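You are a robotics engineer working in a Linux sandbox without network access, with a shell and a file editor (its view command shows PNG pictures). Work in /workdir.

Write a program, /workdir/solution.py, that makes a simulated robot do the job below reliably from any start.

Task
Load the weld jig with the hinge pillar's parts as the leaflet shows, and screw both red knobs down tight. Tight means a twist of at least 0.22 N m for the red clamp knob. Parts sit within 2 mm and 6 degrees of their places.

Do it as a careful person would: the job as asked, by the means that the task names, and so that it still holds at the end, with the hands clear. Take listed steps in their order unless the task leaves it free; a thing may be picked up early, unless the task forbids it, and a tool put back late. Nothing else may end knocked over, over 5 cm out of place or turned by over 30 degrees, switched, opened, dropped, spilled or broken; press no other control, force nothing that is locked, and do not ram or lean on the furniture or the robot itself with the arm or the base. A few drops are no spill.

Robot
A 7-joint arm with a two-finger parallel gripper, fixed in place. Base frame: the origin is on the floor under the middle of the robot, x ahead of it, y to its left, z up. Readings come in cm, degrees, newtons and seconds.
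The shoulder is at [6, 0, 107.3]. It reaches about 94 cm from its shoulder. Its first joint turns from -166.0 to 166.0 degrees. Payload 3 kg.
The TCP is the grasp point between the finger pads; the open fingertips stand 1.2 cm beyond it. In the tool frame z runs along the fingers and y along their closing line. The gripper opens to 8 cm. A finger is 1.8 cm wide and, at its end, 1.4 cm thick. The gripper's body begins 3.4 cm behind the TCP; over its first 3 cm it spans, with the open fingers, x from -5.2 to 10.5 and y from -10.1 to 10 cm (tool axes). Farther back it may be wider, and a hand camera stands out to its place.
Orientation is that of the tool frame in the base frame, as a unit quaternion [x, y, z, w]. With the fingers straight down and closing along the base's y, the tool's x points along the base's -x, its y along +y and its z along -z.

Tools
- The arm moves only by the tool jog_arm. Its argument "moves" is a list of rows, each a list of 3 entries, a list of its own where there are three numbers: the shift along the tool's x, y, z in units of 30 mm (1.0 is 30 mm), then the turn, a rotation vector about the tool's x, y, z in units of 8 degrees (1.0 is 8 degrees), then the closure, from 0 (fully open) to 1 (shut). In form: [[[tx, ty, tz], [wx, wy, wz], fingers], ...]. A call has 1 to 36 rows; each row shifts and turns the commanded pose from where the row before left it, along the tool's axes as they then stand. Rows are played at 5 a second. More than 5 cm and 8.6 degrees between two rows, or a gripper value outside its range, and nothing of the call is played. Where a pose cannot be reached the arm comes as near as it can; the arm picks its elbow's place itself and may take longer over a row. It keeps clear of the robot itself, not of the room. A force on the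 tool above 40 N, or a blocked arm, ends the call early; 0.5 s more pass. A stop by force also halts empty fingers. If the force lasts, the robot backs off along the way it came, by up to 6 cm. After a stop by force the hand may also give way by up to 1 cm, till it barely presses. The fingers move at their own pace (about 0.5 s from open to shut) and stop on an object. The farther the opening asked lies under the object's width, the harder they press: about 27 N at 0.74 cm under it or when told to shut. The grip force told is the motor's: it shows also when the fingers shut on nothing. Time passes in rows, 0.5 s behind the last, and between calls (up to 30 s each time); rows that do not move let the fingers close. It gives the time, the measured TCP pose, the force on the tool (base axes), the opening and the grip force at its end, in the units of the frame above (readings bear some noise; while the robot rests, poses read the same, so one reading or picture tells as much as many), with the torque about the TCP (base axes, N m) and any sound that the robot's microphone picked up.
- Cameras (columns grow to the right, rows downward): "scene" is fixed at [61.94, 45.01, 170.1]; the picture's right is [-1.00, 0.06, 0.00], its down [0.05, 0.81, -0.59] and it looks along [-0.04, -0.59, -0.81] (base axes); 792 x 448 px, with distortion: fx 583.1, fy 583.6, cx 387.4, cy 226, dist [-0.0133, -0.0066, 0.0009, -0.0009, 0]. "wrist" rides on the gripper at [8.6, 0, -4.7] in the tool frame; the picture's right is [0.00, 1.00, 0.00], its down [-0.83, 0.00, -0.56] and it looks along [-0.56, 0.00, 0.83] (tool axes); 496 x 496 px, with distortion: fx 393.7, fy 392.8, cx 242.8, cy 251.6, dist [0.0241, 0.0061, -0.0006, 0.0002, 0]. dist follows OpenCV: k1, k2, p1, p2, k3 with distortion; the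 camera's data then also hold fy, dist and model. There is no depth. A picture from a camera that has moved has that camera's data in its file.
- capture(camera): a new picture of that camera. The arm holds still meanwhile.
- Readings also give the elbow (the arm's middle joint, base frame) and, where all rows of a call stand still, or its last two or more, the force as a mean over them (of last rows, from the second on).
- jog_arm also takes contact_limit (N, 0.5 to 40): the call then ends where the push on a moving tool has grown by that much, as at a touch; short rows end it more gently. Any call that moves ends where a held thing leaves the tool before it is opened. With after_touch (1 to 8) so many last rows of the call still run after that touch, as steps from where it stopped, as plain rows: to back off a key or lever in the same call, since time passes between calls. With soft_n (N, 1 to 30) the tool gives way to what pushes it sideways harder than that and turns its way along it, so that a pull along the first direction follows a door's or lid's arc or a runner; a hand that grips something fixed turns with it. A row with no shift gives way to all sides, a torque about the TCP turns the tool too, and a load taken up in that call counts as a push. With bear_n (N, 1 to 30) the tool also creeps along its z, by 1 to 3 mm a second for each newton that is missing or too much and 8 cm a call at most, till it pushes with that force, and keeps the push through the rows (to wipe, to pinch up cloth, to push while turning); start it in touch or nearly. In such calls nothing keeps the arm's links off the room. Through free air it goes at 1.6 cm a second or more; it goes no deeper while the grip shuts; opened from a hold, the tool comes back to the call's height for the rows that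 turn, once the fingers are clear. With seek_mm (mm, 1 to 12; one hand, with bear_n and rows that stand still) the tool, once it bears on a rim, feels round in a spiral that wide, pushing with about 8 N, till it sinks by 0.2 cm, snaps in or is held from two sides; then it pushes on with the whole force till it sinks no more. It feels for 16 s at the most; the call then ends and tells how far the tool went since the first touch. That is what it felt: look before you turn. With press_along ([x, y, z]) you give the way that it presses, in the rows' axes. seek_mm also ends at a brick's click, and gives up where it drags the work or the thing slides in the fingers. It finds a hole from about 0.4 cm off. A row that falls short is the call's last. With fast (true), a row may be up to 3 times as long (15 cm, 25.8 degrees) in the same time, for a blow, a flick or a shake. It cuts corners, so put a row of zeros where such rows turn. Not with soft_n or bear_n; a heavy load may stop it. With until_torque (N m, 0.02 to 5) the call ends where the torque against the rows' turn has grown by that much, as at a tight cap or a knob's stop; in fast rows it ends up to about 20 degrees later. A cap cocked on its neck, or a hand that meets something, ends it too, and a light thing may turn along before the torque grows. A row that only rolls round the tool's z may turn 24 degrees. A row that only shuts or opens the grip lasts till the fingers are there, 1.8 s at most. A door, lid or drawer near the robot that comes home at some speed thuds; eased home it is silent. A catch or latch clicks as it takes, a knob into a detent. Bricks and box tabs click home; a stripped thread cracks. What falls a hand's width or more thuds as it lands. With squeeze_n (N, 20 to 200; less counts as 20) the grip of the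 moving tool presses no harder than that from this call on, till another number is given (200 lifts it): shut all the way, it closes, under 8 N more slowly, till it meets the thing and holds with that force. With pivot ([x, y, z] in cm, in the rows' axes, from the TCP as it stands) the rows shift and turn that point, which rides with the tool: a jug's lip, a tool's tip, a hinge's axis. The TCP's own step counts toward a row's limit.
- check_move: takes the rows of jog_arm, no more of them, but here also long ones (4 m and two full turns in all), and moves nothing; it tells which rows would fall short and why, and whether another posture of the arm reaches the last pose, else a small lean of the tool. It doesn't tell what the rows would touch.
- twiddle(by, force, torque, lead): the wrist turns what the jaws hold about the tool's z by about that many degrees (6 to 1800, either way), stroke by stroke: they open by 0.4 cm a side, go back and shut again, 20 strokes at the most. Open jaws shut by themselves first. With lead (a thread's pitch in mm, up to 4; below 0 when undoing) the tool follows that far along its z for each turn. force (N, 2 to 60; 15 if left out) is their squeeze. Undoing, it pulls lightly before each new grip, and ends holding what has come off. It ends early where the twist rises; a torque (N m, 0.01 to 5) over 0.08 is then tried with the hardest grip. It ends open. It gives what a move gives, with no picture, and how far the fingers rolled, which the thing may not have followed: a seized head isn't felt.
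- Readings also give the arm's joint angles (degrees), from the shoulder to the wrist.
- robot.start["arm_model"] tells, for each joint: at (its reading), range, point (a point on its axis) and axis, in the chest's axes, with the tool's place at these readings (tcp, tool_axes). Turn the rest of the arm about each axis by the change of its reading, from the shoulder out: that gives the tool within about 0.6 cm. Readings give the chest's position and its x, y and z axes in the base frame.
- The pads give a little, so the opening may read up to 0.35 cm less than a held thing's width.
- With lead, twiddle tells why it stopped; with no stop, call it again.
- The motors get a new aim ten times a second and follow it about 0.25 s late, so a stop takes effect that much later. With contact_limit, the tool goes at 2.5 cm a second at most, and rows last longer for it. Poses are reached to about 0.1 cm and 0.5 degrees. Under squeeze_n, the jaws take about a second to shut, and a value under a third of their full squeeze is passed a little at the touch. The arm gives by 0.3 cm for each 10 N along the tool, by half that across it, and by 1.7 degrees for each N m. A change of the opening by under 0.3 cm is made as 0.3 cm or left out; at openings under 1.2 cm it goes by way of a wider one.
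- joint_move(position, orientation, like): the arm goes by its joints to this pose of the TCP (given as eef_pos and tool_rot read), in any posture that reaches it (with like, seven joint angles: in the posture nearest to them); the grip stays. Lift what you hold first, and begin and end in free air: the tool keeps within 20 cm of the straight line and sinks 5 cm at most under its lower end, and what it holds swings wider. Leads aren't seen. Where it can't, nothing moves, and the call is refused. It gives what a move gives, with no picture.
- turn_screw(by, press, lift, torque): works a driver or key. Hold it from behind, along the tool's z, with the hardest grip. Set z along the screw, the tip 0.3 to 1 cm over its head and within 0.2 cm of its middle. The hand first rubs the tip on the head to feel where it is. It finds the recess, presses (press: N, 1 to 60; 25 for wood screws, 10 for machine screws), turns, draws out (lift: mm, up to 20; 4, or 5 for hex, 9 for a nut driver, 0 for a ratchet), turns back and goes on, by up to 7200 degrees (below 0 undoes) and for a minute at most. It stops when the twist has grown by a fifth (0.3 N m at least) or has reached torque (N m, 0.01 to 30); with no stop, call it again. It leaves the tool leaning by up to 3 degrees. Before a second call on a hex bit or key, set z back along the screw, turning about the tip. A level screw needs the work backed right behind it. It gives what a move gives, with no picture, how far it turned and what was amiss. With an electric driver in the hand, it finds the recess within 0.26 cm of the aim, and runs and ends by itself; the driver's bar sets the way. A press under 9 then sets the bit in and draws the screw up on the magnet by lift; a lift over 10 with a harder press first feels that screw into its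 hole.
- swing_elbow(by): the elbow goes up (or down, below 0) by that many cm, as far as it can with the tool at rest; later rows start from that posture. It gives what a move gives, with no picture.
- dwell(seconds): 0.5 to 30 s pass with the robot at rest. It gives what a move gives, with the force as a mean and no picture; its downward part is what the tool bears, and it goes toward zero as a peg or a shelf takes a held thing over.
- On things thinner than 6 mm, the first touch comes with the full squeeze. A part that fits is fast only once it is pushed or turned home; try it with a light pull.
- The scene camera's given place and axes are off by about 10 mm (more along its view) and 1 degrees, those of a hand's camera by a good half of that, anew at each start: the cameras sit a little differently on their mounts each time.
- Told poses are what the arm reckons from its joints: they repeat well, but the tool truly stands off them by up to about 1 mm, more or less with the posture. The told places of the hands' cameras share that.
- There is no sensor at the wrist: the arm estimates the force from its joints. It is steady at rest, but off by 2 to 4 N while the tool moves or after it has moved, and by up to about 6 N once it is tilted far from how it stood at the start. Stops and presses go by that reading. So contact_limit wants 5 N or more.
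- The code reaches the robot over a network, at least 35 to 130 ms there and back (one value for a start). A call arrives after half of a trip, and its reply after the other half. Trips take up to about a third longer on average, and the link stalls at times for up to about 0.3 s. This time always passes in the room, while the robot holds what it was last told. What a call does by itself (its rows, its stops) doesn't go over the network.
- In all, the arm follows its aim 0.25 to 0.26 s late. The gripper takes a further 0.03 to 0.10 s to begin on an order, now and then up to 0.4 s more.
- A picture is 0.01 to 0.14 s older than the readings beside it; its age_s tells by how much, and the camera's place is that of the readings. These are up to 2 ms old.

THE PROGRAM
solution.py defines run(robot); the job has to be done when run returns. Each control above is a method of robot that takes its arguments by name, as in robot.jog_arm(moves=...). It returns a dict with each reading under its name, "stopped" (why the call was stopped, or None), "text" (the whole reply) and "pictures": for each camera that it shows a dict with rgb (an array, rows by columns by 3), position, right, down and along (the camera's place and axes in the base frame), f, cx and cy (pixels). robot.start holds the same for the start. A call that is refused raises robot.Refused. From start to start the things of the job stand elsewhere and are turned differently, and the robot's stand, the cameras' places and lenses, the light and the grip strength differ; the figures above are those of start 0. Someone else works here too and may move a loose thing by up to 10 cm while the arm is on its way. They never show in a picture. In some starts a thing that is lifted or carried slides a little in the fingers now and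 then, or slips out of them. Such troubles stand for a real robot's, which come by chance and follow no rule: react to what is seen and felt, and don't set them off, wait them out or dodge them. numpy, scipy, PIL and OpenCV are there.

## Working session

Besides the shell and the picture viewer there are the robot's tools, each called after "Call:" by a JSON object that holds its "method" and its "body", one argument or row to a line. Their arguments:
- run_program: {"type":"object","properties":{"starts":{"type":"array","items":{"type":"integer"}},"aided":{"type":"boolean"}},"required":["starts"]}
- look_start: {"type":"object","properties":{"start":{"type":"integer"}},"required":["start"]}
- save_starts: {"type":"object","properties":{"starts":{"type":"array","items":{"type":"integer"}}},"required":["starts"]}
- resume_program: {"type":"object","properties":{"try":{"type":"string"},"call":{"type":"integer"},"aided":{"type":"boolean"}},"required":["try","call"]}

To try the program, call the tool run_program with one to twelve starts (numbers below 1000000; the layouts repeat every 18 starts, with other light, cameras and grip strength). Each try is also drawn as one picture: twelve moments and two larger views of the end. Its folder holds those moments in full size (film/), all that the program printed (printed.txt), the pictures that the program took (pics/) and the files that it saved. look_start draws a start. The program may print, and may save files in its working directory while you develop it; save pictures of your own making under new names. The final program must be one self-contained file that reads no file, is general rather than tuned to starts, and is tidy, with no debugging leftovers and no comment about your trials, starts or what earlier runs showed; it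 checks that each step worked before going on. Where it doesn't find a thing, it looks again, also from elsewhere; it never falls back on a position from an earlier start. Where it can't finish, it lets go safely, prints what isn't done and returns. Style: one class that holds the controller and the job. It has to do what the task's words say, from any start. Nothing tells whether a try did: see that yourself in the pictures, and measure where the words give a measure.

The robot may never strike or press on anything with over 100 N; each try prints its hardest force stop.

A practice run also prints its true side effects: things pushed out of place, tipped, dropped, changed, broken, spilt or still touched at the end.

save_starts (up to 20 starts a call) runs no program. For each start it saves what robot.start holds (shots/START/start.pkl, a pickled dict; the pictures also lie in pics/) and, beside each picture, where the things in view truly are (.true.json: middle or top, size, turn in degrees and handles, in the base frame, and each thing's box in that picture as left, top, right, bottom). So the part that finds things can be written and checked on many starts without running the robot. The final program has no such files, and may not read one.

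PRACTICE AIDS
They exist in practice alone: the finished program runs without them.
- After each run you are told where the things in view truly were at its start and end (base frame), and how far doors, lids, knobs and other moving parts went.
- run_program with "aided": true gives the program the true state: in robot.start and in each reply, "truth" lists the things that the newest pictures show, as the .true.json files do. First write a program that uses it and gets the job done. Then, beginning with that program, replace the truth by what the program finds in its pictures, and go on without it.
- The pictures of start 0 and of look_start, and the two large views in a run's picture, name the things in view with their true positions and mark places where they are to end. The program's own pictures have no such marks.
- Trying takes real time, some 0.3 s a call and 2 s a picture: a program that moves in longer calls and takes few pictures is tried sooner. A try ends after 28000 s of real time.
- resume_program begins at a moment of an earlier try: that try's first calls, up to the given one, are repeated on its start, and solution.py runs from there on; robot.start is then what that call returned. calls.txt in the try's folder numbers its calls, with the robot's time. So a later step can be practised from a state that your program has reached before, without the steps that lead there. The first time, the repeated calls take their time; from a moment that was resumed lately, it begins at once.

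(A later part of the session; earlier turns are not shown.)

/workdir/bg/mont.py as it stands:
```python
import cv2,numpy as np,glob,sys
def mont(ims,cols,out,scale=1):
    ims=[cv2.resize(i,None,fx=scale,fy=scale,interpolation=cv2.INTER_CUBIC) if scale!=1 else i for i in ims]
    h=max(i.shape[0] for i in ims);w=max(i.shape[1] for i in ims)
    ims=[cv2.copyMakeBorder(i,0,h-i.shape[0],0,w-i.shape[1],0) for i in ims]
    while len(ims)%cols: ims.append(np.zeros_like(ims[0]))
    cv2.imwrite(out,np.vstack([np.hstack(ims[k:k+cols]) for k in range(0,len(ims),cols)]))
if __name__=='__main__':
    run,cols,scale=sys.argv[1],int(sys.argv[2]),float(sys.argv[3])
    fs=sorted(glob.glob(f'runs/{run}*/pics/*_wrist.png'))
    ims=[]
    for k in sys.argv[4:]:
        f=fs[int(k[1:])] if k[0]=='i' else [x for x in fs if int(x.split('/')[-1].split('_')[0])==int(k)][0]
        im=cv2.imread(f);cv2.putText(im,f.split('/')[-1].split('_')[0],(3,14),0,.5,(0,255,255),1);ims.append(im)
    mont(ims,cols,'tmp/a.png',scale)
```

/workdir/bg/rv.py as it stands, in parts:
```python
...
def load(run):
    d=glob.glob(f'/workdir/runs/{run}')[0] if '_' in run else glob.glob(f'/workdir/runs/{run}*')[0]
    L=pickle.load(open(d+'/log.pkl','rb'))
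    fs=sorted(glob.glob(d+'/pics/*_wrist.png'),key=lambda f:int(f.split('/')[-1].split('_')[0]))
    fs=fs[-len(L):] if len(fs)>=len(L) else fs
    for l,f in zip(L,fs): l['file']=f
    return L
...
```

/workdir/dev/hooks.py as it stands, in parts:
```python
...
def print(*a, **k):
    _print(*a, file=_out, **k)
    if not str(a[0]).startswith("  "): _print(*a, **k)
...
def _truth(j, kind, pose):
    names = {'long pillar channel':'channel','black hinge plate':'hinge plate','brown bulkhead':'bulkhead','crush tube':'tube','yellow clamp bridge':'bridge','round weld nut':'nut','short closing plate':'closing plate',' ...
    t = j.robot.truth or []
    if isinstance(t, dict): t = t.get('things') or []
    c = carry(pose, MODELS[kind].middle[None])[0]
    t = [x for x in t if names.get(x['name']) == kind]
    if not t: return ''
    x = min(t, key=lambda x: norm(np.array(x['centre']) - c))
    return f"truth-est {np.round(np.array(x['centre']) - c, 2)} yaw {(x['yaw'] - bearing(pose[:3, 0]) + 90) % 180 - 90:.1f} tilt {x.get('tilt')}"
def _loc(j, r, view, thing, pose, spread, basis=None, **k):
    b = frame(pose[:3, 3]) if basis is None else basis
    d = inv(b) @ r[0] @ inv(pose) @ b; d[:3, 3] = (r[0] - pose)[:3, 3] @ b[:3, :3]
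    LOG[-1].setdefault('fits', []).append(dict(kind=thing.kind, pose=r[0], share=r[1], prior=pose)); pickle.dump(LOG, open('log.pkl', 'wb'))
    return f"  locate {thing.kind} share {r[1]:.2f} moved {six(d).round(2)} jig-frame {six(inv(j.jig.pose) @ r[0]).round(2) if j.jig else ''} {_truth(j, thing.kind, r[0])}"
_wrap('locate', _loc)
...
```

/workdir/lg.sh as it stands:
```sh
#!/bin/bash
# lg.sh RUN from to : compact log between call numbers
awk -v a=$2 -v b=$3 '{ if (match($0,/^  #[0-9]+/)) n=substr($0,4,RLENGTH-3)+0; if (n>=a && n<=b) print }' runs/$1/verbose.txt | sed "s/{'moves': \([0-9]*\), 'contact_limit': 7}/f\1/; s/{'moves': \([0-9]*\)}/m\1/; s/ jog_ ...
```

```bash
cd /workdir && grep -E "plan bridge" runs/018_start20/verbose.txt | head -8; ./lg.sh 018_start20 807 830 170 | sed "s/ \['stops so far.*//"; ./lg.sh 018_start29 605 613 170 | sed "s/ \['stops so far.*//"; ./lg.sh 018_start29 789 793 170 | sed "s/ \['stops so far.*//";  ./lg.sh 018_start24 276 280 170 | sed "s/ \['stops so far.*//"
```

```text
  plan bridge r 70.7 cost 0.71 w 2.2 tcp [-0.  -1.   2.8] pick [189.  -0.  -0.] put [169.   0.   0.] tilt 0->0 [0.2s]
  plan bridge r 57.2 cost 13.95 w 2.6 tcp [0.   3.95 1.3 ] pick [151. -19.  41.] put [245.  45.   0.] tilt 90->90 [5.4s]
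  plan bridge r 53.7 cost 3.80 w 2.2 tcp [-0.    0.    2.35] pick [334.  -0. -75.] put [223.  11.  11.] tilt 90->0 [4.4s]
  plan bridge r 69.0 cost 0.86 w 2.2 tcp [ 0.  -0.   2.8] pick [223.  -0.   0.] put [158.   0.   0.] tilt 0->0 [0.3s]
  plan bridge r 66.9 cost 7.30 w 2.7 tcp [1.   3.65 0.15] pick [295.  -8.  21.] put [196. -37.  37.] tilt 90->15 [1.8s]
  plan bridge r 53.4 cost 7.60 w 2.7 tcp [-1.    3.65  0.15] pick [202.  16. -16.] put [267.  -0. -52.] tilt 90->15 [2.4s]
  plan bridge r 68.9 cost 7.21 w 2.7 tcp [1.   3.65 0.15] pick [270.  -1.  22.] put [196. -37.  37.] tilt 90->15 [1.9s]
  plan bridge r 52.3 cost 7.62 w 2.7 tcp [-1.    3.65  0.15] pick [204.  16. -16.] put [267.  -0. -52.] tilt 90->15 [1.7s]
 #807 look ['look_at', 'examine']
 recognise bridge #807 0.42 J [-27.3 -3.8 1.1] tilt 90 side -0 te [ 0.1 -0.01 0.12] yaw -19.8 tilt 90
 #808 m21 [52.81, 21.65, 103.51] F[-3.5, 0.2, 2.8] gap 8.0 0.0 
 travel True #808 
 #809 look ['look_at', 'free_spot']
 plan bridge r 66.9 cost 7.30 w 2.7 tcp [1. 3.65 0.15] pick [295. -8. 21.] put [196. -37. 37.] tilt 90->15
 #810 m1 [52.8, 21.67, 103.51] F[-3.4, 0.0, 2.8] gap 3.89 0.0 
 #811 m32 [13.16, 63.88, 83.63] F[-0.8, -1.2, 1.5] gap 3.89 0.1 
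 travel True #811 
 #812 look ['pick', 'g']
 bridge 0.76 moved [-0.05 0.01 0. 0. -0. 0.06] J [-27.88 -4.95 1.1 -87.49 -55.38 -87.49] te [ 0.14 -0.02 0.12] yaw -75.5 tilt 90
 #813 m3 [11.66, 63.43, 79.97] F[-0.4, -0.4, 2.1] gap 3.89 0.1 
 #814 f8 [11.67, 63.38, 76.79] F[0.3, 0.5, 1.0] gap 3.89 0.2 
 felt True [ 0.02 0.02 -0.02 0.06 0.04 0.09]
 #815 f4 [11.65, 63.4, 75.94] F[-0.4, -0.5, 3.1] gap 3.89 0.1 
 felt True [ 0.03 -0.01 0.03 0.06 0.04 0.09]
 #816 m1 [11.64, 63.4, 75.93] F[-0.3, -0.3, 2.9] gap 2.67 40.0 
 #817 {'moves': 6, 'contact_limit': 16} [11.67, 63.35, 78.98] F[0.3, -0.2, 0.6] gap 2.67 39.6 
 felt True [ 0. 0.05 -0.02 -0.08 -0.02 0.06]
 #818 look ['measure_hold', 'check_hold']
 bridge 0.77 moved [-0.02 0.01 -0.06 0.48 -0.06 0.28] J [-27.83 -4.95 4.22 -88.05 -54.86 -87.63] te [0.1 0.03 0.01] yaw -40.3 tilt 90
 check_hold True #818 bridge
 pick bridge True #818
 #819 m36 [48.61, 22.76, 78.49] F[-1.6, -0.9, 0.5] gap 2.67 39.7 
 #820 m5 [51.52, 25.79, 78.82] F[0.4, -1.3, 1.8] gap 2.67 39.9 
 travel True #820 bridge
 #821 look ['measure_hold', 'stage']
 bridge 0.92 moved [-0.01 0.01 -0.07 0.54 -0.16 0.44] J [ 33.92 -5.62 4.62 11.45 -12.27 89.68] te [ 0.06 -0.1 0.05] yaw -0.4 tilt 15
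 #822 m5 [51.61, 25.78, 78.84] F[-1.7, 0.3, 1.0] gap 2.67 39.5 
 travel True #822 bridge
 #823 f5 [51.65, 25.85, 76.57] F[2.8, -0.4, 1.2] gap 2.67 39.9 
 felt True [-0.03 0.03 -0.06 0.16 0.29 0.19]
 #824 f4 [51.64, 25.81, 75.87] F[1.4, 1.3, -0.3] gap 2.67 40.0 
 felt True [ 0.03 0.01 -0.06 0.16 0.29 0.19]
 #825 m1 [51.64, 25.81, 75.86] F[1.5, 1.4, 1.0] gap 3.36 0.1 
 #826 m5 [51.62, 25.79, 78.85] F[-1.2, -0.4, 1.4] gap 3.36 0.1 
 #827 m2 [52.73, 26.86, 82.07] F[-0.7, 0.1, 0.3] gap 3.36 0.1 
 forget bridge #827 at [53.7 22.6 75.5]
 stage bridge #827
 #828 m1 [52.73, 26.9, 82.09] F[1.4, 0.7, 1.7] gap 7.98 0.2 
 #829 swing_elbow {'by': 25} [52.75, 26.9, 82.11] F[0.1, 0.3, 1.1] gap 7.98 0.0 ['out of reach, approached as far as the arm can: row 1']
 #830 m8 [55.88, 25.97, 95.63] F[-2.6, 1.7, 1.3] gap 7.98 0.0 
 travel True #830 
 #605 look ['look_at', 'examine']
 recognise bridge #605 0.38 J [-7.1 13.1 1.1] tilt 90 side 0 te [ 0.11 -0. 0.03] yaw -17.7 tilt 90
 #606 m13 [18.49, 68.4, 103.5] F[2.2, -1.2, -1.8] gap 7.96 0.0 
 travel True #606 
 #607 look ['look_at', 'free_spot']
 plan bridge r 70.7 cost 14.74 w 2.6 tcp [1. 4.25 1.3 ] pick [236. -20. -10.] put [236. 48. 48.] tilt 90->90
 #608 m1 [18.5, 68.4, 103.51] F[2.3, -1.3, -1.8] gap 3.84 0.0 
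 #609 m11 [42.34, 63.04, 83.75] F[2.1, 0.4, -2.0] gap 3.84 0.0 
 travel True #609 
 #610 look ['pick', 'g']
 bridge 0.86 moved [ 0.04 -0.03 -0. -0. 0. 0.04] J [ -6.62 14.28 1.1 54.64 -77.45 54.64] te [0.07 0.02 0.03] yaw -22.3 tilt 90
 #611 m3 [43.09, 61.58, 80.12] F[0.9, 1.3, -2.2] gap 3.84 0.1 
 #612 f8 [43.07, 61.56, 78.52] F[1.1, 0.6, -0.6] gap 3.84 0.1 ROW 6: touch
 felt False [ 0.67 0.02 -1.52 0.03 0.1 0.23]
 #613 m7 [43.06, 61.58, 83.54] F[0.1, -1.9, -0.7] gap 3.84 0.0 
 forget bridge #613 at [46. 58.2 75.1]
 pick bridge False #613
 stage bridge #613
 #789 m1 [60.46, 33.72, 75.91] F[2.0, 0.7, -1.1] gap 3.26 40.4 
 #790 {'moves': 6, 'contact_limit': 16} [60.42, 33.7, 78.88] F[0.0, 1.7, -2.6] gap 3.26 39.6 
 felt True [ 0.06 0.03 0.03 -0.12 -0.1 -0.21]
 #791 look ['measure_hold', 'check_hold']
 knob 0.74 moved [-0.09 0. -0.05 0. -0.76 -0. ] J [ 20.98 7.1 3.02 0.75 0.88 -110.88] te [-0.06 0.06 0.01] yaw 16.8 tilt 0
 check_hold True #791 knob
 pick knob True #791
 STOP #792 ROW 19: the force on the tool passed its limit at 46 N (the readings are from after the stop); the commanded pose is now the measured one
 #792 m36 [40.68, 25.26, 78.06] F[-0.9, -1.6, 0.1] gap 3.26 39.6 ROW 19: the force on the tool passed its limit at 46 N (the
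 #793 m4 [40.69, 25.02, 80.99] F[-1.7, -6.0, -5.6] gap 3.26 40.2
 #276 f8 [44.33, 16.86, 78.41] F[-0.3, -0.8, 1.2] gap 2.96 0.0 
 felt True [-0.05 0.01 -0.06 0.22 0.05 -0.18]
 #277 f4 [44.37, 16.81, 77.57] F[-2.1, 0.7, 1.1] gap 2.96 0.1 
 felt True [-0.06 -0.05 -0.02 -0.22 -0.05 0.3 ]
 STOP #278 ROW 1: the force on the tool passed its limit at 40 N (the readings are from after the stop); the commanded pose is now the measured one
 #278 m1 [44.36, 16.83, 77.58] F[-1.9, 1.1, 1.7] gap 1.7 35.7 ROW 1: the force on the tool passed its limit at 40 N (the
 #279 {'moves': 6, 'contact_limit': 16} [44.34, 16.8, 80.59] F[-0.2, 0.7, -1.2] gap 1.7 35.9
 felt True [-0. -0.03 -0.03 -0.16 0.08 0.18]
 #280 look ['measure_hold', 'check_hold']
 tube 0.38 moved [-0.05 0.01 -0.01 -0.12 -0.26 0.01] J [ 0.35 -10.33 3. -0.17 0.33 -66.99] te [ 0.01 -0.09 0.01] yaw 47.0 tilt 1
 tube 0.38 moved [-0.06 0.01 -0.01 -0.13 -0.1 0.01] J [ 0.34 -10.33 3. -0.27 0.2 -66.99] te [-0. -0.09 0.02] yaw 47.0 tilt 1
 check_hold True #280 tube
 pick tube True #280
```

```bash
cd /workdir && cat t_zoom.py | head -30; python t_zoom.py 018_start19 4 110 2.2 881 887 889 896 903 982 984 991
```

```text
from rv import *
# t_zoom.py RUN cols half scale calls...: crops about the last fit of each picture, plain and overlaid
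L={l['n']:l for l in load(sys.argv[1])};ims=[];h=int(sys.argv[3]);sc=float(sys.argv[4])
for n in sys.argv[5:]:
    l=L[int(n)];j=job(l);v=view(j,l);f=l['fits'][-1]
    th=min([t for t in j.things if t.kind==f['kind']],key=lambda t:norm(t.pose[:3,3]-f['pose'][:3,3]));th.pose=f['pose']
    im=draw(j,v,[th],sc,.55);c=j.project(v,MODELS[th.kind].middle[None],th.pose)[0]
    c=np.clip(c,h,496-h);a=((c-h)*sc).astype(int);w=int(2*h*sc)
    im=im[a[1]:a[1]+w,a[0]:a[0]+w].copy();cv2.putText(im,n,(3,14),0,.5,(0,255,255),1);ims.append(im)
mont(ims,int(sys.argv[2]),'tmp/a.png')
```

View /workdir/tmp/a.png

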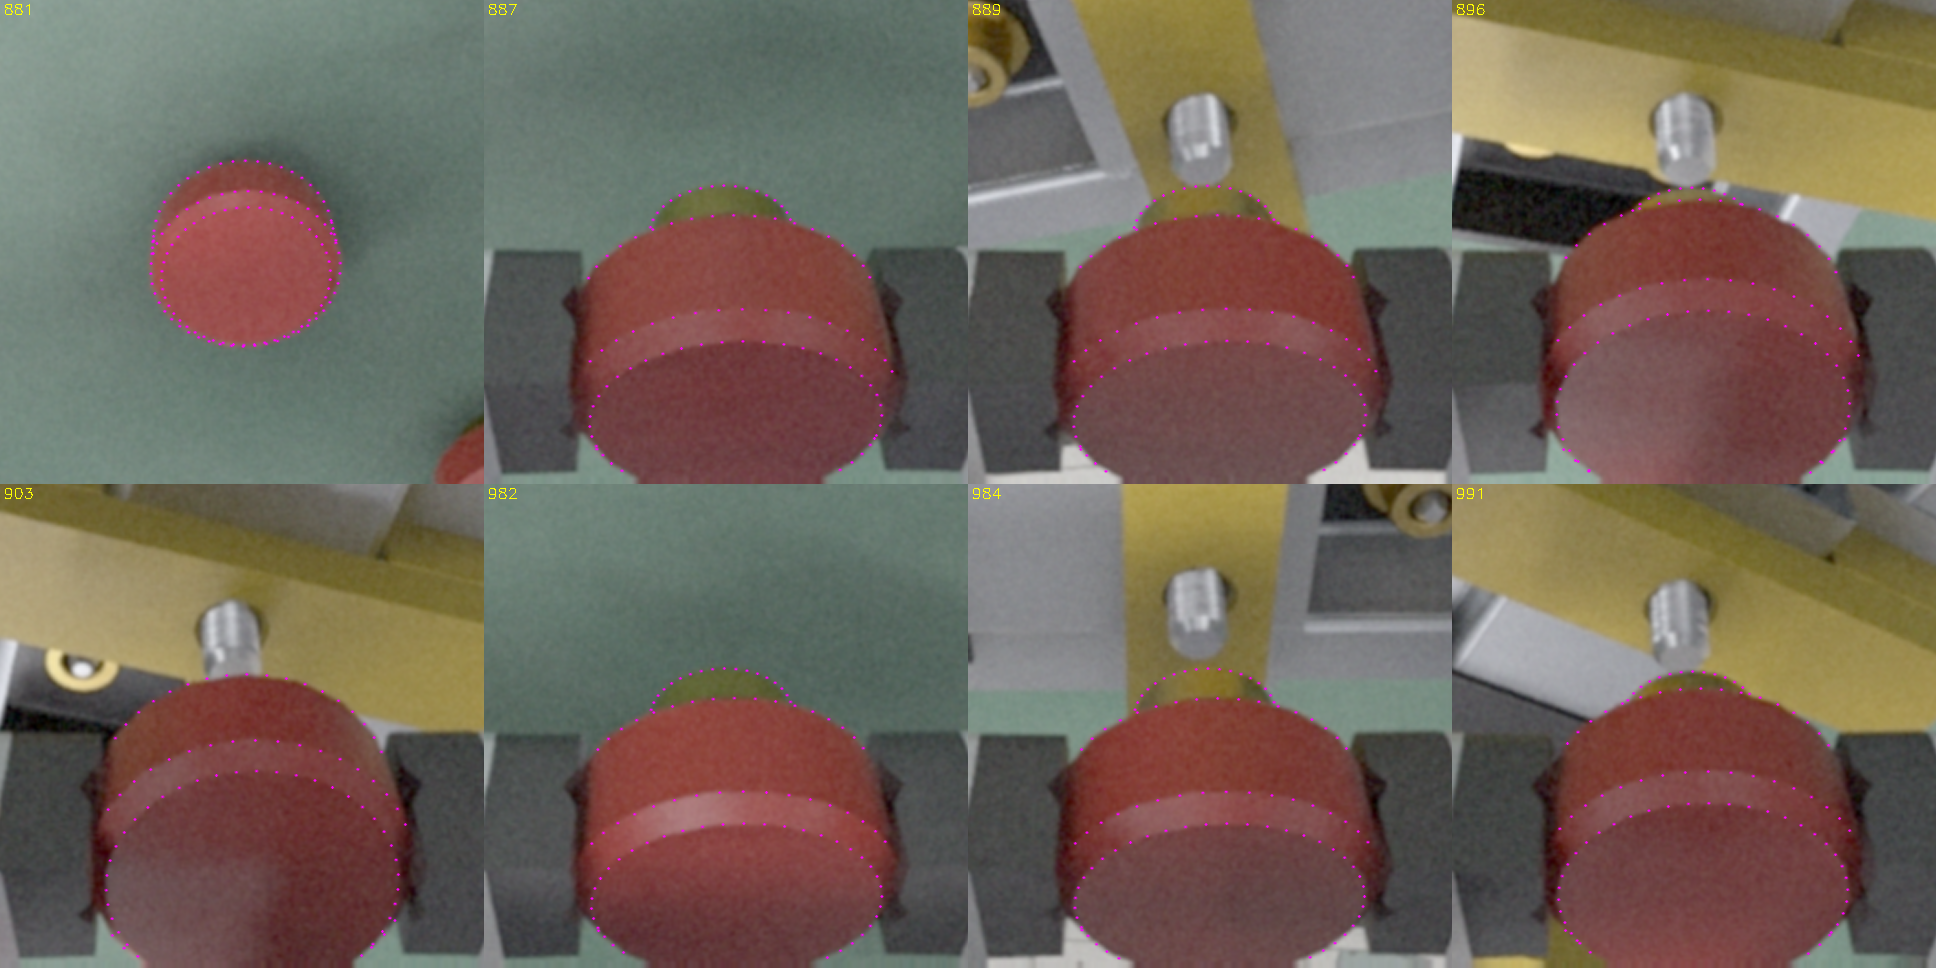

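```bash
cd /workdir && for r in 018_start19 018_start20 018_start22 018_start24 018_start29 018_start30 015_start10 015_start7 017_start11 017_start2; do echo == $r; grep -E "calibrated" runs/$r/verbose.txt | cut -c1-200; awk '/plan knob/{p=1} p' runs/$r/verbose.txt | grep -E "locate knob|start_thread|plan knob" | sed 's/ \[[0-9.]*s\]$//; s/  */ /g; s/locate knob share//; s/jig-frame/J/; s/truth-est/te/; s/ yaw.*//' | head -14 | cut -c1-150; done 2>&1 | head -120
```

```text
== 018_start19
  calibrated True jig [ 44.295  32.936  73.923   0.     -0.    -44.916] mount [-0.806 -0.198 -0.46   0.063  0.341  0.211] bias [0.076 0.045 0.028] cam [ 8.57   0.002 -4.717] [2.1s]
 plan knob r 74.3 cost 0.34 w 3.4 tcp [0. 0. 1.95] pick [180. 0. -0.] put [176. 0. -0.] tilt 0->0
  0.69 moved [-0.03 -0.02 -0. 0. -0. 0. ] J [ 33.39 13.85 -0. -0. -0. -120.08] te [4.38 7.64 0.08]
  0.63 moved [-0.16 -0. 0.07 -0.07 -0.81 0. ] J [ 33.39 14. 2.94 0.42 0.63 -120.03] te [ 4.28 7.54 -2.86]
  0.57 moved [-0.17 -0.01 0.07 0.02 -0.94 0.01] J [ 5.87 0.11 9.75 0.86 0.62 -105.17] te [33.59 -2.06 -9.67]
 start_thread False #894 knob
  0.53 moved [-0.14 0.01 0.01 -0.85 -6.55 -0.07] J [ 5.94 -0.05 9.9 10. 2.33 -164.95] te [33.77 -1.97 -9.82]
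  0.59 moved [-0.18 0.01 0.01 -0.69 -7.49 -0.09] J [ 5.98 -0.04 9.9 11.38 2.28 -164.85] te [33.75 -1.96 -9.81]
 start_thread False #901 knob
  0.49 moved [-0.16 0. 0.01 -0.06 -5.83 0.01] J [ 5.88 0.02 9.84 8.87 1.26 -164.45] te [33.74 -2.06 -9.75]
  0.60 moved [-0.23 -0.02 0.01 0.68 -7.52 0.18] J [ 5.95 0.01 9.83 11.44 0.51 -164.35] te [33.72 -2.04 -9.74]
 start_thread True #908 knob
  0.62 moved [ 0.11 0.04 -0.1 0.15 -0.16 0. ] J [ 5.85 0.11 7.8 0.22 -0.01 0. ] te [33.59 -2.08 -7.73]
 plan knob r 80.9 cost 1.57 w 3.4 tcp [0.2 0. 2.1] pick [185. 3. -7.] put [253. 6. 4.] tilt 0->0
  0.70 moved [-0.01 -0. 0. 0. -0. -0. ] J [ 31.16 22.57 -0. -0. -0. -110.97] te [-0.2 -0.11 0.08]
== 018_start20
  calibrated True jig [ 33.561  50.582  73.877  -0.      0.    -44.962] mount [ 0.224 -0.219 -0.346 -0.651 -0.292 -0.115] bias [ 0.066  0.006 -0.004] cam [ 8.572 -0.001 -4.748] [2.7s]
 plan knob r 69.6 cost 0.45 w 3.4 tcp [0. 0. 1.95] pick [184. 0. -0.] put [184. 0. 0.] tilt 0->0
  0.71 moved [ 0.05 0.05 -0. 0. 0. -0. ] J [ 45.76 7.87 0. 0. 0. -110.92] te [-0.1 -0.11 0.12]
  0.71 moved [-0.19 0.04 0.02 0.09 -0.5 -0.04] J [ 45.84 8.05 3.05 0.47 0.2 -110.72] te [-0.18 -0.19 0.17]
 plan knob r 36.7 cost 13.62 w 3.4 tcp [-0.2 0. 0.75] pick [272. 10. 20.] put [197. -37. 37.] tilt 180->105
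  0.69 moved [-0.11 0.09 -0. -0. -0. -0.01] J [ 5.55 -20.17 2.4 -29.07 177.64 0. ] te [ 0.06 -0.09 0.12]
  0.57 moved [ 0.06 0.02 -0.1 0.22 -0.19 -0.1 ] J [ 5.7 -20.14 5.45 29.09 -177.25 -0.47] te [ 0.05 -0.11 0.08]
  0.55 moved [-0.02 0.03 -0.04 0.1 -1.52 -0.08] J [ 29.93 -8.46 5.25 81.11 81.37 -60.52] te [ 0.05 -0.03 0.21]
 plan knob r 49.9 cost 1.93 w 3.4 tcp [-0.2 -0. 1.95] pick [184. 9. -13.] put [187. -19. 32.] tilt 53->0
  0.78 moved [ 0.04 0. -0. 0. -0. 0.5 ] J [ 29.87 -7.2 0.72 46.7 38.37 -92.95] te [-0.01 -0.05 0.08]
  0.83 moved [-0.09 0.03 0.04 0.17 -0.43 0.15] J [ 29.85 -7.11 3.77 47.32 38.28 -92.83] te [-0.15 -0.13 0.05]
  0.78 moved [-0.1 0.04 0.06 0.03 -0.27 0.06] J [ 40.01 2.07 2.87 0.35 0.38 -105.43] te [-0.02 -0.17 0.15]
 plan knob r 62.0 cost 0.40 w 3.4 tcp [0. 0. 1.95] pick [187. 0. 0.] put [184. 0. 0.] tilt 0->0
  0.69 moved [ 0.09 0.02 -0. -0. 0. 0. ] J [ 40.05 2.08 0. 0. 0. -105.04] te [-0.07 -0.05 0.12]
  0.68 moved [-0.21 0.03 0.02 0.15 -0.63 -0.03] J [ 40.09 2.23 2.95 0.52 0.11 -105.02] te [-0.2 -0.23 0.17]
== 018_start22
  calibrated True jig [ 54.448  17.101  74.01    0.      0.    -90.013] mount [ 0.035  0.297  0.857 -0.144 -0.151  0.187] bias [-0.087  0.078  0.016] cam [ 8.575  0.011 -4.726] [3.0s]
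 plan knob r 56.0 cost 0.28 w 3.4 tcp [0. 0. 1.95] pick [181. 0. -0.] put [182. 0. -0.] tilt 0->0
  0.75 moved [ 0.06 -0.04 0. -0. -0. -0. ] J [ 23.62 7.27 0. 0. -0. -95.9 ] te [ 13.39 -11.68 -0.01]
  0.76 moved [-0.06 0.01 -0.02 0.02 -1.13 0. ] J [ 23.61 7.32 3.03 0.57 0.97 -95.81] te [ 13.36 -11.68 -3.04]
  0.67 moved [-0.07 0.01 -0.02 0.19 -1.24 0.01] J [ 5.79 0.05 9.93 0.94 0.9 -74.76] te [ 20.63 -29.5 -9.94]
 start_thread True #784 knob
  0.72 moved [ 0.09 0. -0.05 0.07 -0.22 0. ] J [5.8 0.09 7.85 0.22 0.07 0. ] te [ 20.57 -29.5 -7.86]
 plan knob r 71.4 cost 0.86 w 3.4 tcp [-0. 0. 1.95] pick [189. 1. 7.] put [185. -4. 6.] tilt 0->0
  0.76 moved [-0.02 -0.03 -0. 0. -0. -0. ] J [ 35.19 20.66 0. 0. -0. -95.87] te [-0. -0.11 -0.01]
 plan knob r 71.4 cost 0.57 w 3.4 tcp [-0.2 0. 1.65] pick [187. 1. 7.] put [180. 2. 7.] tilt 0->0
  0.63 moved [ 0.01 0.06 -0. -0. -0. -0.03] J [ 35.15 20.59 0.2 0.02 0.34 -97.7 ] te [ 0.08 -0.14 -0.21]
  0.78 moved [-0.12 -0. 0.12 0.53 -1.08 0.09] J [ 35.16 20.72 3.08 1.65 0.68 -97.49] te [-0.03 -0.06 -0.09]
 plan knob r 42.1 cost 13.85 w 3.4 tcp [-0.2 0. 0.75] pick [267. 22. -6.] put [156. 37. 37.] tilt 180->105
  0.70 moved [-0.02 0.01 -0. -0. -0. -0.22] J [ 25.76 -7.28 2.4 24.31 178.35 -0. ] te [ 0.04 -0.14 -0.01]
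  0.66 moved [-0.26 0.01 0.2 -0.01 0.47 -0.05] J [ 25.47 -7.14 5.28 24.7 177.52 0.15] te [ 0. -0.42 0.01]
== 018_start24
  calibrated True jig [ 54.423  17.145  73.986   0.      0.    -89.999] mount [ 0.362 -0.388  0.694  0.415 -0.18  -0.302] bias [-0.043  0.079  0.035] cam [ 8.576 -0.003 -4.722] [2.9s]
 plan knob r 67.2 cost 0.45 w 3.4 tcp [0. 0. 1.95] pick [184. -0. -0.] put [182. 0. -0.] tilt 0->0
  0.75 moved [ 0.03 0.01 -0. 0. -0. -0. ] J [ 45.69 12.39 0. 0. -0. -110.89] te [-0.01 -0.15 0.01]
  0.74 moved [-0.17 0. 0.03 -0.04 -0.64 0. ] J [ 45.73 12.55 2.98 0.68 0.62 -110.9 ] te [-0.16 -0.12 0.04]
  0.67 moved [-0.02 -0.02 0.02 0.35 0.09 0.01] J [ 5.78 -0.04 9.86 0.35 -0.62 -75.12] te [-0.08 -0.18 0.06]
 start_thread True #729 knob
  0.67 moved [ 0.07 0.01 -0.2 -0.1 0.13 -0. ] J [ 5.79 0.07 7.7 -0.13 -0.1 -0. ] te [ 0.01 -0.16 0.01]
 plan knob r 74.4 cost 0.50 w 3.4 tcp [0. 0. 1.95] pick [186. -0. -0.] put [185. 0. -0.] tilt 0->0
  0.77 moved [-0.01 0.01 -0. 0. -0. -0. ] J [ 32.69 24.36 0. 0. -0. -95.89] te [-24.28 26.74 7.71]
  0.74 moved [-0.1 -0.01 0.08 -0.03 -0.49 0. ] J [ 32.72 24.43 2.92 0.66 0.47 -95.99] te [-24.34 26.77 4.79]
  0.72 moved [-0.12 0.01 0.09 -0.28 -0.49 -0. ] J [ -5.85 0.11 9.77 -0.23 0.23 -59.87] te [ -0.03 -11.78 -2.06]
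 start_thread True #757 knob
  0.71 moved [ 0.06 0. -0.02 -0.01 0.14 -0. ] J [-5.8 0.06 7.88 -0.14 -0.01 -0. ] te [ 0.02 -11.75 -0.17]
== 018_start29
  calibrated True jig [ 40.601  43.451  73.968   0.      0.    -44.936] mount [ 0.563 -0.405  0.016 -0.092 -0.584  0.831] bias [-0.075 -0.085  0.009] cam [ 8.566  0.012 -4.744] [1.9s]
 plan knob r 74.6 cost 0.32 w 3.4 tcp [0. 0. 1.95] pick [179. 0. -0.] put [180. 0. 0.] tilt 0->0
  0.77 moved [ 0.07 -0.08 -0. 0. 0. -0. ] J [ 31.38 15.05 0. 0. -0. -111.12] te [-13.04 1.66 0.03]
  0.79 moved [-0.06 0. -0.04 -0.21 -0.85 -0. ] J [ 31.35 15.17 3.07 0.82 1.03 -111.14] te [-13.09 1.57 -3.04]
  0.75 moved [-0.05 -0. -0.02 0.05 -0.76 0. ] J [ 5.8 0. 10.09 0.21 0.23 -89.79] te [ 15.69 -5.75 -10.06]
 start_thread True #770 knob
  0.74 moved [ 0.06 0.02 -0.17 0.13 0.01 0. ] J [5.83 0.05 7.73 0.08 0.1 0. ] te [15.64 -5.77 -7.69]
 plan knob r 64.0 cost 0.35 w 3.4 tcp [0. 0. 1.95] pick [172. -0. -0.] put [183. 0. 0.] tilt 0->0
  0.75 moved [ 0.05 -0.07 -0. -0. 0. -0.08] J [ 21.02 7.03 0. 0. -0. -111.24] te [-0.04 0.02 0.03]
  0.74 moved [-0.09 0. -0.05 0. -0.76 -0. ] J [ 20.98 7.1 3.02 0.75 0.88 -110.88] te [-0.06 0.06 0.01]
  0.79 moved [-0.1 0. -0.04 -0.05 -0.44 -0. ] J [ -5.88 0.34 10.15 0.55 0.78 -75.02] te [-0.07 -0.03 -0.02]
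 start_thread True #800 knob
  0.76 moved [ 0.05 0.08 -0.19 0.2 0.04 0.01] J [-5.82 0.09 7.71 0.11 0.17 0.01] te [ 0.05 -0.02 0.02]
== 018_start30
  calibrated True jig [ 37.211  39.987  74.013  -0.     -0.    -44.909] mount [ 0.21  -0.137  0.014 -0.26   0.239 -0.681] bias [0.068 0.053 0.027] cam [ 8.566 -0.009 -4.721] [2.6s]
 plan knob r 67.0 cost 0.24 w 3.4 tcp [0. 0. 1.95] pick [178. -0. -0.] put [180. -0. -0.] tilt 0->0
  0.75 moved [-0.05 0.05 -0. 0. -0. -0. ] J [ 21.28 14.87 -0. -0. 0. -105.12] te [-0.08 0. -0.01]
  0.79 moved [-0.15 -0.02 0. 0.19 -1.12 0.01] J [ 21.37 15. 3.03 1.04 0.7 -105.1 ] te [-0.21 -0.12 -0.05]
  0.73 moved [-0. -0. -0. 0.06 -0.04 0. ] J [ 5.81 -0.06 9.96 -0.31 -0.06 -90.15] te [-0.18 -0.14 0.03]
 start_thread True #822 knob
  0.72 moved [ 0.05 0.05 -0.08 0.25 -0.21 -0. ] J [ 5.8 0.08 7.82 0.32 0.03 -0. ] te [-0.17 -0.04 0.06]
 plan knob r 74.4 cost 0.56 w 3.4 tcp [0. 0. 1.95] pick [176. -0. -0.] put [182. -0. -0.] tilt 0->0
  0.82 moved [-0.04 0.04 -0. -0. -0. -0.01] J [ 45.45 12.74 -0. -0. 0. -125.99] te [-37.19 18.97 7.89]
  0.76 moved [-0.09 -0.01 0.02 -0.04 -0.93 0.01] J [ 45.55 12.84 2.97 1.08 0.53 -125.95] te [-37.32 18.98 4.91]
  0.71 moved [-0.09 -0.01 0.02 0.04 -1.14 0.01] J [ -5.77 0.19 9.98 0.83 1.09 -75.14] te [ 7.96 -8.27 -2.1 ]
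 start_thread True #851 knob
  0.74 moved [ 0.03 0.08 -0.07 0.14 -0.19 0. ] J [-5.84 0.08 7.83 0.23 -0.04 0. ] te [ 8.07 -8.26 0.06]
== 015_start10
  calibrated True jig [  50.738  -33.555   74.047    0.      -0.    -134.96 ] mount [ 0.57  -0.576  0.331 -0.66  -0.594 -0.519] bias [0.098 0.03  0.065] cam [ 8.575  0.016 -4.699] [1.9s]
 plan knob r 76.9 cost 0.03 tcp [0. 0. 1.95] pick [173. -0. -0.] put [181. 0. -0.] [0.6 0.6 0.6 0.6]
  0.73 moved [-0.02 0.01 -0. 0. -0. 0. ] J [ 38.3 15.21 0. 0. -0. -120.03] te [12.26 -1.7 0.05]
  0.73 moved [-0.14 0.01 -0. 0.18 -0.74 -0.02] J [ 38.4 15.39 3.07 0.65 0.12 -119.84] te [12.21 -1.51 -3.02]
  0.64 moved [-0.11 0.01 -0.05 0.22 -1.45 -0.01] J [ -5.86 0.04 9.94 1.11 1.03 -75.11] te [ -8.18 -43.68 -9.88]
 start_thread True #491 knob
  0.74 moved [ 0.09 -0.06 -0.06 -0.17 -0.14 0. ] J [ -5.82 0.11 7.84 0.2 0.12 -75. ] te [ -8.23 -43.59 -7.79]
 plan knob r 83.9 NONE
 plan knob r 83.9 cost 1.94 tcp [ 0.2 -0. 2.1] pick [211. -11. -19.] put [246. 19. -11.] [0.6 0.6 0.6 0.6]
  0.72 moved [ 0.01 0.03 -0. -0. -0. 0. ] J [ 30.68 25.3 0. 0. -0. -75.04] te [-0.26 0.05 0.05]
  0.64 moved [-0.46 -0.01 0.22 0.07 -1.52 -0. ] J [ 30.54 25.77 2.89 1.08 1.1 -74.94] te [-0.67 0.35 0.07]
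  0.63 moved [-0.03 -0. 0.02 -0.05 -0.07 0.04] J [ 30.53 25.81 2.89 1.07 1.21 -74.97] te [-0.7 0.28 0.06]
  0.61 moved [ 0.31 0.05 -0.23 -0.48 3.06 0.09] J [-25.54 -14.01 6.03 0.09 -3.07 14.97] te [-0.3 -0.27 0.02]
  0.78 moved [-0.36 -0.45 -0. 0. -0. -1.65] J [-25.43 -13.93 0. -0. -0. 13.31] te [-0.25 -0.08 0.05]
 plan knob r 53.2 cost 0.19 tcp [0. 0. 1.95] pick [185. 0. -0.] put [178. 0. -0.] [0.6 0.6 0.6 0.6]
== 015_start7
  calibrated True jig [ 37.09   46.917  73.942   0.     -0.    -44.948] mount [ 0.502 -0.347  0.454 -0.136  0.416 -0.106] bias [-0.045 -0.087  0.01 ] cam [ 8.588 -0.01  -4.748] [2.5s]
 plan knob r 70.1 cost 0.09 tcp [0. 0. 1.95] pick [205. 0. -0.] put [178. -0. -0.] [0.6 0.6 0.6 0.6]
  0.80 moved [-0.01 0.09 -0. 0. -0. -0.18] J [ 5.06 14.69 -0. -0. 0. -60.26] te [0.05 0.06 0.16]
  0.81 moved [-0.12 -0.02 -0. -0.04 -0.82 0.01] J [ 4.94 14.77 3.02 0.26 0.76 -60.03] te [-0.02 -0.07 0.13]
  0.71 moved [-0.1 -0.02 -0.03 -0.04 -1.13 0.01] J [ -5.85 0.08 9.91 1.13 1.14 -75.04] te [-0.09 0.02 0.14]
 start_thread True #367 knob
  0.79 moved [ 0.06 0.11 -0.06 0.25 -0.12 0. ] J [ -5.83 0.12 7.84 0.16 0.25 -75. ] te [-0.04 -0.02 0.22]
 plan knob r 69.9 cost 0.02 tcp [0. 0. 1.95] pick [180. -0. -0.] put [174. -0. -0.] [0.6 0.6 0.6 0.6]
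  0.81 moved [ 0.01 0.09 -0. 0. -0. -0. ] J [ 11.62 14.81 -0. -0. 0. -90.05] te [-22.78 1.91 8.06]
  0.78 moved [-0.08 -0.03 -0.03 -0.01 -0.63 0.01] J [ 11.62 14.88 3.04 0.7 0.52 -90.23] te [-22.82 1.87 5.02]
  0.69 moved [-0.06 -0.02 -0.06 -0.07 -0.98 0. ] J [ 5.81 0.01 9.94 0.6 1.06 -89.8 ] te [-8.2 8.3 -1.88]
 start_thread True #391 knob
  0.73 moved [ 0.06 0.12 -0.06 0.29 -0.04 -0. ] J [ 5.76 0.13 7.84 0.04 0.32 -90. ] te [-8.25 8.17 0.22]
```

```bash
cd /workdir && for r in runs/015_start10 runs/015_start7 runs/017_start11 runs/017_start2 runs/017_start6 runs/018_*; do grep -B6 "start_thread" $r/verbose.txt | grep -E "start_thread|felt|'moves': 8" | sed 's/ \[[0-9.]*s\]$//; s/  */ /g; s/.*F\(\[[^]]*\]\).*/F\1/; s/felt //' | tr '\n' ' ' | sed 's/ knob /\n/g' | sed "s|^|${r:5} |"; echo; done | grep thread | cut -c1-190
```

```text
015_start10  True [-0.04 -0.02 0.01 0.14 0.08 0.17] F[0.8, 0.5, 1.7]  False [ 0.01 -0.03 -0.6 0.14 0.08 -0.41] F[-3.4, 0.4, 1.8]  False [-0.03 -0.03 0.77 0.05 0.05 -0.07]  start_thread True 
015_start10  True [-0.02 -0.03 0.03 -0.05 -0.1 0.22] F[1.4, -0.5, 1.9]  False [-0.02 -0.01 -0.69 -0.05 -0.1 0.22] F[0.6, 0.7, -0.1]  True [ 0.09 0.06 0.05 0.09 0.07 -0.19] start_thread False
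015_start10  True [0.01 0.05 0.07 0.19 0.15 0.04] F[-0.7, 0.3, 2.1]  False [-0.01 -0. -0.68 -0.41 -0.1 0.01] F[0.3, -3.4, 1.0]  False [-0.11 -0.01 0.76 0.03 -0.23 0.13]  start_thread True #5
015_start7  True [-0. 0.03 0.02 -0.2 -0.11 0.05] F[-0.4, 1.3, 1.4]  False [-0.06 0.02 -0.57 -0.2 -0.11 0.05] F[0.1, 6.8, 0.8]  False [-0.02 0.02 0.76 -0.14 -0. 0.32]  start_thread True #367
015_start7  True [-0.06 -0.02 0.01 0.06 0.15 -0.13] F[-0.9, 0.9, -0.2]  False [-0.08 0.03 -0.53 0.06 0.15 -0.23] F[0.8, 2.0, -0.2]  False [-0.02 0.02 0.76 0.13 -0.09 0.1 ]  start_thread True
017_start11  True [ 0.02 -0.11 -0.04 -0.04 0.11 -0.04] F[-1.1, -0.2, 1.1]  False [ 0. -0.02 -0.58 -0.04 0.11 -0.04] F[0.5, -0.1, 0.0]  False [-0.01 -0.02 0.77 -0.09 -0.13 -0.18]  start_threa
017_start11  True [ 0.06 -0.05 -0.03 -0.1 -0.06 -0.11] F[0.0, 1.1, 1.4]  False [-0.07 0.02 -0.63 -0.06 0.1 -0.11] F[-0.5, 3.9, 1.0]  False [-0.03 0. 0.77 0.21 -0. -0.07]  start_thread True #
017_start2  True [-0.02 -0.05 -0.07 -0.03 -0.41 0.07] F[1.5, 0.6, 0.8]  False [-0.1 0.01 -0.59 0.02 -0.26 0.01] F[3.6, 2.6, -0.6]  False [-0.04 0.02 0.76 -0.07 0.07 -0.05]  start_thread True
017_start2  True [-0.03 -0.07 0.04 -0.04 0.1 0.06] F[1.4, 1.4, 0.1]  False [-0.04 0.05 -0.55 0.02 -0. -0.04] F[4.7, 3.6, -1.7]  False [-0.08 0.03 0.75 -0.07 -0.13 -0.02]  start_thread True #
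017_start6  True [-0.03 -0.02 -0.07 0.26 0.32 -0.09] F[2.4, 0.6, -0.5]  False [-0.06 0.04 -0.67 0.06 0.06 -0.09] F[5.0, 1.7, -0.3]  False [-0.05 0.02 0.77 -0.08 0.07 -0. ]  start_thread True
018_start19  True [-0.01 0. -0. -0.11 -0.03 -0.18] F[-2.8, 0.9, 2.9]  False [-0.04 -0.02 -0.69 -0.11 -0.03 -0.18] F[-1.2, 1.8, 0.2]  True [ 0.01 -0.08 0.1 0.1 -0.21 0.1 ]  start_thread False
018_start19  True [ 0.12 0.05 -0.01 -0.24 0.03 0.04] F[-0.9, 1.6, 0.8]  False [ 0.09 -0.05 -0.68 -0.24 0.03 0.04] F[-2.0, 1.5, 0.0]  True [ 0.09 0.03 -0.02 0.13 -0.24 -0.25]  start_thread Fa
018_start19  True [ 0.01 0. -0.04 0.15 0.19 0.2 ] F[-1.7, 2.5, 1.4]  False [ 0.2 0.05 -0.47 -0.39 0.04 0.13] F[-3.1, 2.3, 0.5]  False [-0.17 -0.03 0.74 0.07 -0.04 -0.21]  start_thread True #
018_start19  True [ 0.03 0.01 -0. -0.24 -0.02 0.07] F[-1.7, 0.5, 1.4]  False [-0.03 -0.02 -0.65 -0.24 -0.02 0.07] F[-0.6, 2.5, -1.3]  True [ 0.12 0.05 0.12 0.03 -0.2 -0.03]  start_thread Fal
018_start19  True [ 0.01 0.04 0.03 -0.05 -0.19 0.08] F[-2.3, 1.9, 0.6]  False [ 0.06 -0.01 -0.63 -0.05 -0.19 0.08] F[-0.4, 0.9, -1.4]  True [-0. 0.05 0.06 0.22 0.03 -0.21]  start_thread Fals
018_start19  True [-0.01 0.01 0.01 -0.2 -0.08 0.18] F[-0.8, 3.3, -0.1]  False [ 0.1 0.11 -0.51 -0.2 -0.08 0.18] F[-0.7, 2.2, 1.1]  False [-0.15 -0.02 0.75 0.02 -0.02 -0.21]  start_thread Tru
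018_start20  True [-0.07 -0.03 -0.06 0.02 -0.17 0.01] F[-0.6, -1.5, 1.9]  False [ 0.03 -0.06 -0.68 0.02 -0.17 0.01] F[-1.8, 0.5, 0.9]  True [ 0. 0.01 0.06 -0.04 -0.1 -0.09]  start_thread Fal
018_start20  True [ 0.04 -0.02 0.04 -0.14 0.07 0.26] F[-1.1, 4.4, 1.4]  False [ 0.02 0.01 -0.68 -0.34 -0.04 0.25] F[0.6, -0.1, 3.4]  True [-0.02 -0.08 0. 0.21 -0.15 -0.21]  start_thread Fals
018_start20  True [-0.01 -0.01 -0.04 -0.06 -0.02 -0.14] F[-2.2, 1.3, 0.9]  False [ 0.1 0.18 -0.65 0.21 -0.01 -0.21] F[-1.5, 1.9, 1.0]  False [-0.16 0.02 0.75 0.01 0.1 0.28]  start_thread Tru
018_start20  True [ 0.03 0.03 0. -0.01 0.12 -0.1 ] F[-1.0, 0.3, 3.7]  False [ 0.03 0.04 -0.7 -0.01 0.12 -0.1 ] F[-1.9, 0.5, 2.6]  True [ 0. -0.01 0. -0.03 -0.06 -0.13]  start_thread False #1
018_start20  True [ 0.02 -0.01 -0.03 0.06 -0.29 0.02] F[0.2, -0.2, 1.2]  False [ 0. 0.03 -0.6 -0. -0.19 0.17] F[3.8, 2.2, 0.1]  False [-0.14 0.01 0.76 0.04 0.08 -0.07]  start_thread True #13
018_start22  True [-0.04 0.01 0.03 0.11 0.01 -0.19] F[-1.2, -3.6, 0.9]  False [-0.06 -0.03 -0.57 -0.01 0.11 -0.19] F[1.4, -4.0, -0.5]  False [-0.03 -0.03 0.78 -0.21 -0.2 0.1 ]  start_thread 
018_start22  True [ 0.01 -0.02 0.07 -0.03 0.11 -0.14] F[-1.9, -1.1, 0.5]  False [ 0.02 -0.03 -0.59 -0.03 0.11 -0.14] F[-2.2, -1.2, -0.5]  False [-0. -0.03 0.78 0. 0. 0.01]  start_thread True
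018_start24  True [ 0.04 0.05 -0.01 -0.27 0.25 0.07] F[-0.2, -0.5, 2.1]  False [ 0.01 0.07 -0.73 -0.27 0.25 0.07] F[1.0, 2.0, -1.5]  False [-0.02 0.01 0.83 -0.04 -0.08 -0.2 ]  start_thread T
018_start24  True [ 0. -0.03 0.02 0.03 -0.11 -0.13] F[0.4, -0.3, 0.8]  False [-0.03 -0.01 -0.67 0.03 -0.11 -0.13] F[-1.8, -0.9, -1.1]  False [-0.03 -0.01 0.76 0.07 -0.02 0.16]  start_thread 
018_start29  True [ 0. 0.01 0.04 -0.11 -0.04 -0.22] F[3.0, 0.4, -0.3]  False [-0.08 -0.04 -0.58 -0.04 0.11 -0.11] F[5.2, -1.4, -2.3]  False [-0.04 -0.03 0.77 0.01 0.07 0.07]  start_thread Tr
018_start29  True [-0.04 0.03 -0.02 0.1 0.06 0.06] F[2.5, 0.4, -1.4]  False [-0.04 -0.01 -0.57 0.1 0.06 0.06] F[1.6, 0.7, -1.6]  False [-0.03 -0.01 0.77 0. -0.07 0.22]  start_thread True #80
018_start30  True [-0.01 -0.03 0.03 0.15 -0.14 0.18] F[2.4, 0.8, 0.7]  False [-0.05 0.02 -0.61 0.05 -0.19 0.08] F[3.3, -0.8, -1.6]  False [-0.04 0.01 0.76 -0.01 -0.03 -0.3 ]  start_thread Tr
018_start30  True [ 0.01 0.01 -0. -0.1 -0.06 0.09] F[1.5, 0.5, 0.9]  False [-0.08 0.01 -0.61 -0.1 -0.06 0.09] F[2.5, 4.6, -2.2]  False [-0.03 0.02 0.76 -0. 0.18 0.03]  start_thread True #851
```

```bash
cd /workdir && for r in 018_start19:975:1030 018_start20:1332:1420; do IFS=: read a b c <<< $r; echo $a; ./lg.sh $a $b $c 170 | grep -E "^ knob|start_thread|plan knob" | sed 's/ yaw.*//'; done; grep -h -o '"name": "weld jig[^}]*' shots/1/*.json shots/1/pics/*.json 2>/dev/null | head -2; python - <<'E'
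import sys; sys.argv=['x']
from rv import *
for r in ('018_start19','018_start20'):
    L=load(r); 
    for l in L[-3:]:
        t=l['truth']; t=t.get('things') if isinstance(t,dict) else t
        print(r,l['n'],[(x['name'],x['centre'],x.get('size')) for x in t if 'knob' in x['name'] or 'jig' in x['name']], l['things'][0]['pose'][:3,3])
E
```

```text
018_start19
 knob 0.73 moved [-0.01 0.08 -0. 0. 0. -0. ] J [-30.45 6.04 -0. -0. -0. -65.29] te [-0.09 -0.11 0.08]
 knob 0.70 moved [-0.14 -0.01 0.05 0.1 -0.65 0. ] J [-30.5 6.13 2.9 0.38 0.57 -65.19] te [-0.12 -0.2 0.07]
 knob 0.62 moved [-0.16 -0.01 0.07 -0.02 -0.55 0.01] J [ -5.8 0.16 9.93 0.45 0.36 -90.1 ] te [-0.29 -0.14 0.14]
 start_thread False #989 knob
 knob 0.66 moved [-0.18 0.02 0.03 -0.69 -5.49 -0.05] J [ -5.74 0.07 9.85 7.43 2.86 -149.74] te [-0.26 0.04 0.14]
 start_thread False #996 knob
 knob 0.63 moved [-0.18 0. 0. 0.05 -6.05 0.02] J [ -5.7 0.1 9.84 7.91 1.6 -149.43] te [-0.21 0.03 0.14]
 start_thread True #1003 knob
 knob 0.66 moved [ 0.07 0.05 -0.07 0.34 0.2 0. ] J [-5.79 0.09 7.83 0.1 0.38 0. ] te [-0.16 -0.08 0.15]
018_start20
 knob 0.69 moved [ 0.09 0.02 -0. -0. 0. 0. ] J [ 40.05 2.08 0. 0. 0. -105.04] te [-0.07 -0.05 0.12]
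 knob 0.68 moved [-0.21 0.03 0.02 0.15 -0.63 -0.03] J [ 40.09 2.23 2.95 0.52 0.11 -105.02] te [-0.2 -0.23 0.17]
 knob 0.70 moved [-0.01 -0. 0. 0.04 -0.03 0. ] J [ 5.8 0.06 9.92 0.14 0.07 -75.01] te [-0.11 -0.22 0.2 ]
 start_thread False #1346 knob
 knob 0.65 moved [-0.18 -0.01 0.01 0.19 -6.31 0.01] J [ 5.96 0.18 9.89 7.65 2.84 -134.85] te [-0.27 -0.11 0.14]
 start_thread False #1353 knob
 knob 0.66 moved [-0.2 -0.01 0.01 0.26 -6.22 0.04] J [ 6.04 0.09 9.82 7.82 2.34 -134.4 ] te [-0.16 -0.09 0.11]
 start_thread True #1360 knob
 knob 0.71 moved [ 0.1 0.13 -0.1 0.06 -0.03 0. ] J [5.78 0.17 7.8 0.06 0.02 0. ] te [-0.07 -0.11 0.22]
 plan knob r 75.1 cost 0.48 w 3.4 tcp [0. 0. 1.95] pick [198. 0. -0.] put [173. 0. 0.] tilt 0->0
 knob 0.73 moved [ 0.03 0.06 -0. 0. 0. -0. ] J [ 27.43 19.09 0. 0. -0. -80.92] te [-28.76 1.79 8.02]
 knob 0.72 moved [-0.16 0.02 0. 0.53 -0.36 -0.04] J [ 27.42 19.28 2.95 0.96 -0.12 -80.87] te [-28.86 1.65 5.07]
 knob 0.71 moved [-0.01 0. 0. 0.05 -0.04 -0. ] J [ -5.77 0.06 10.02 -0.07 0.4 -74.9 ] te [ 8.18 -8.2 -2. ]
 start_thread False #1389 knob
 knob 0.74 moved [-0.21 -0. 0.02 0.22 -7.08 0. ] J [ -5.61 0.16 9.81 8.44 3.16 -134.98] te [ 8.14 -8.17 -1.78]
 start_thread True #1396 knob
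 knob 0.73 moved [ 0.04 0.15 -0.07 -0.06 -0.13 0. ] J [-5.88 0.14 7.83 0.05 -0.14 0. ] te [ 8.21 -8.34 0.19]
018_start19 991 [('red clamp knob', [39.9, 37.1, 85.1], [3.4, 3.4, 2.4])] [44.295 32.936 73.923]
018_start19 998 [('red clamp knob', [40.0, 37.1, 85.1], [3.4, 3.4, 2.4])] [44.295 32.936 73.923]
018_start19 1016 [('red clamp knob', [40.1, 37.0, 83.1], [3.4, 3.4, 2.4])] [44.295 32.936 73.923]
018_start20 1384 [('red clamp knob', [37.7, 46.5, 83.1], [3.4, 3.4, 2.4])] [33.561 50.582 73.877]
018_start20 1391 [('red clamp knob', [37.7, 46.5, 83.1], [3.4, 3.4, 2.4])] [33.561 50.582 73.877]
018_start20 1408 [('red clamp knob', [37.7, 46.5, 83.1], [3.4, 3.4, 2.4])] [33.561 50.582 73.877]
```

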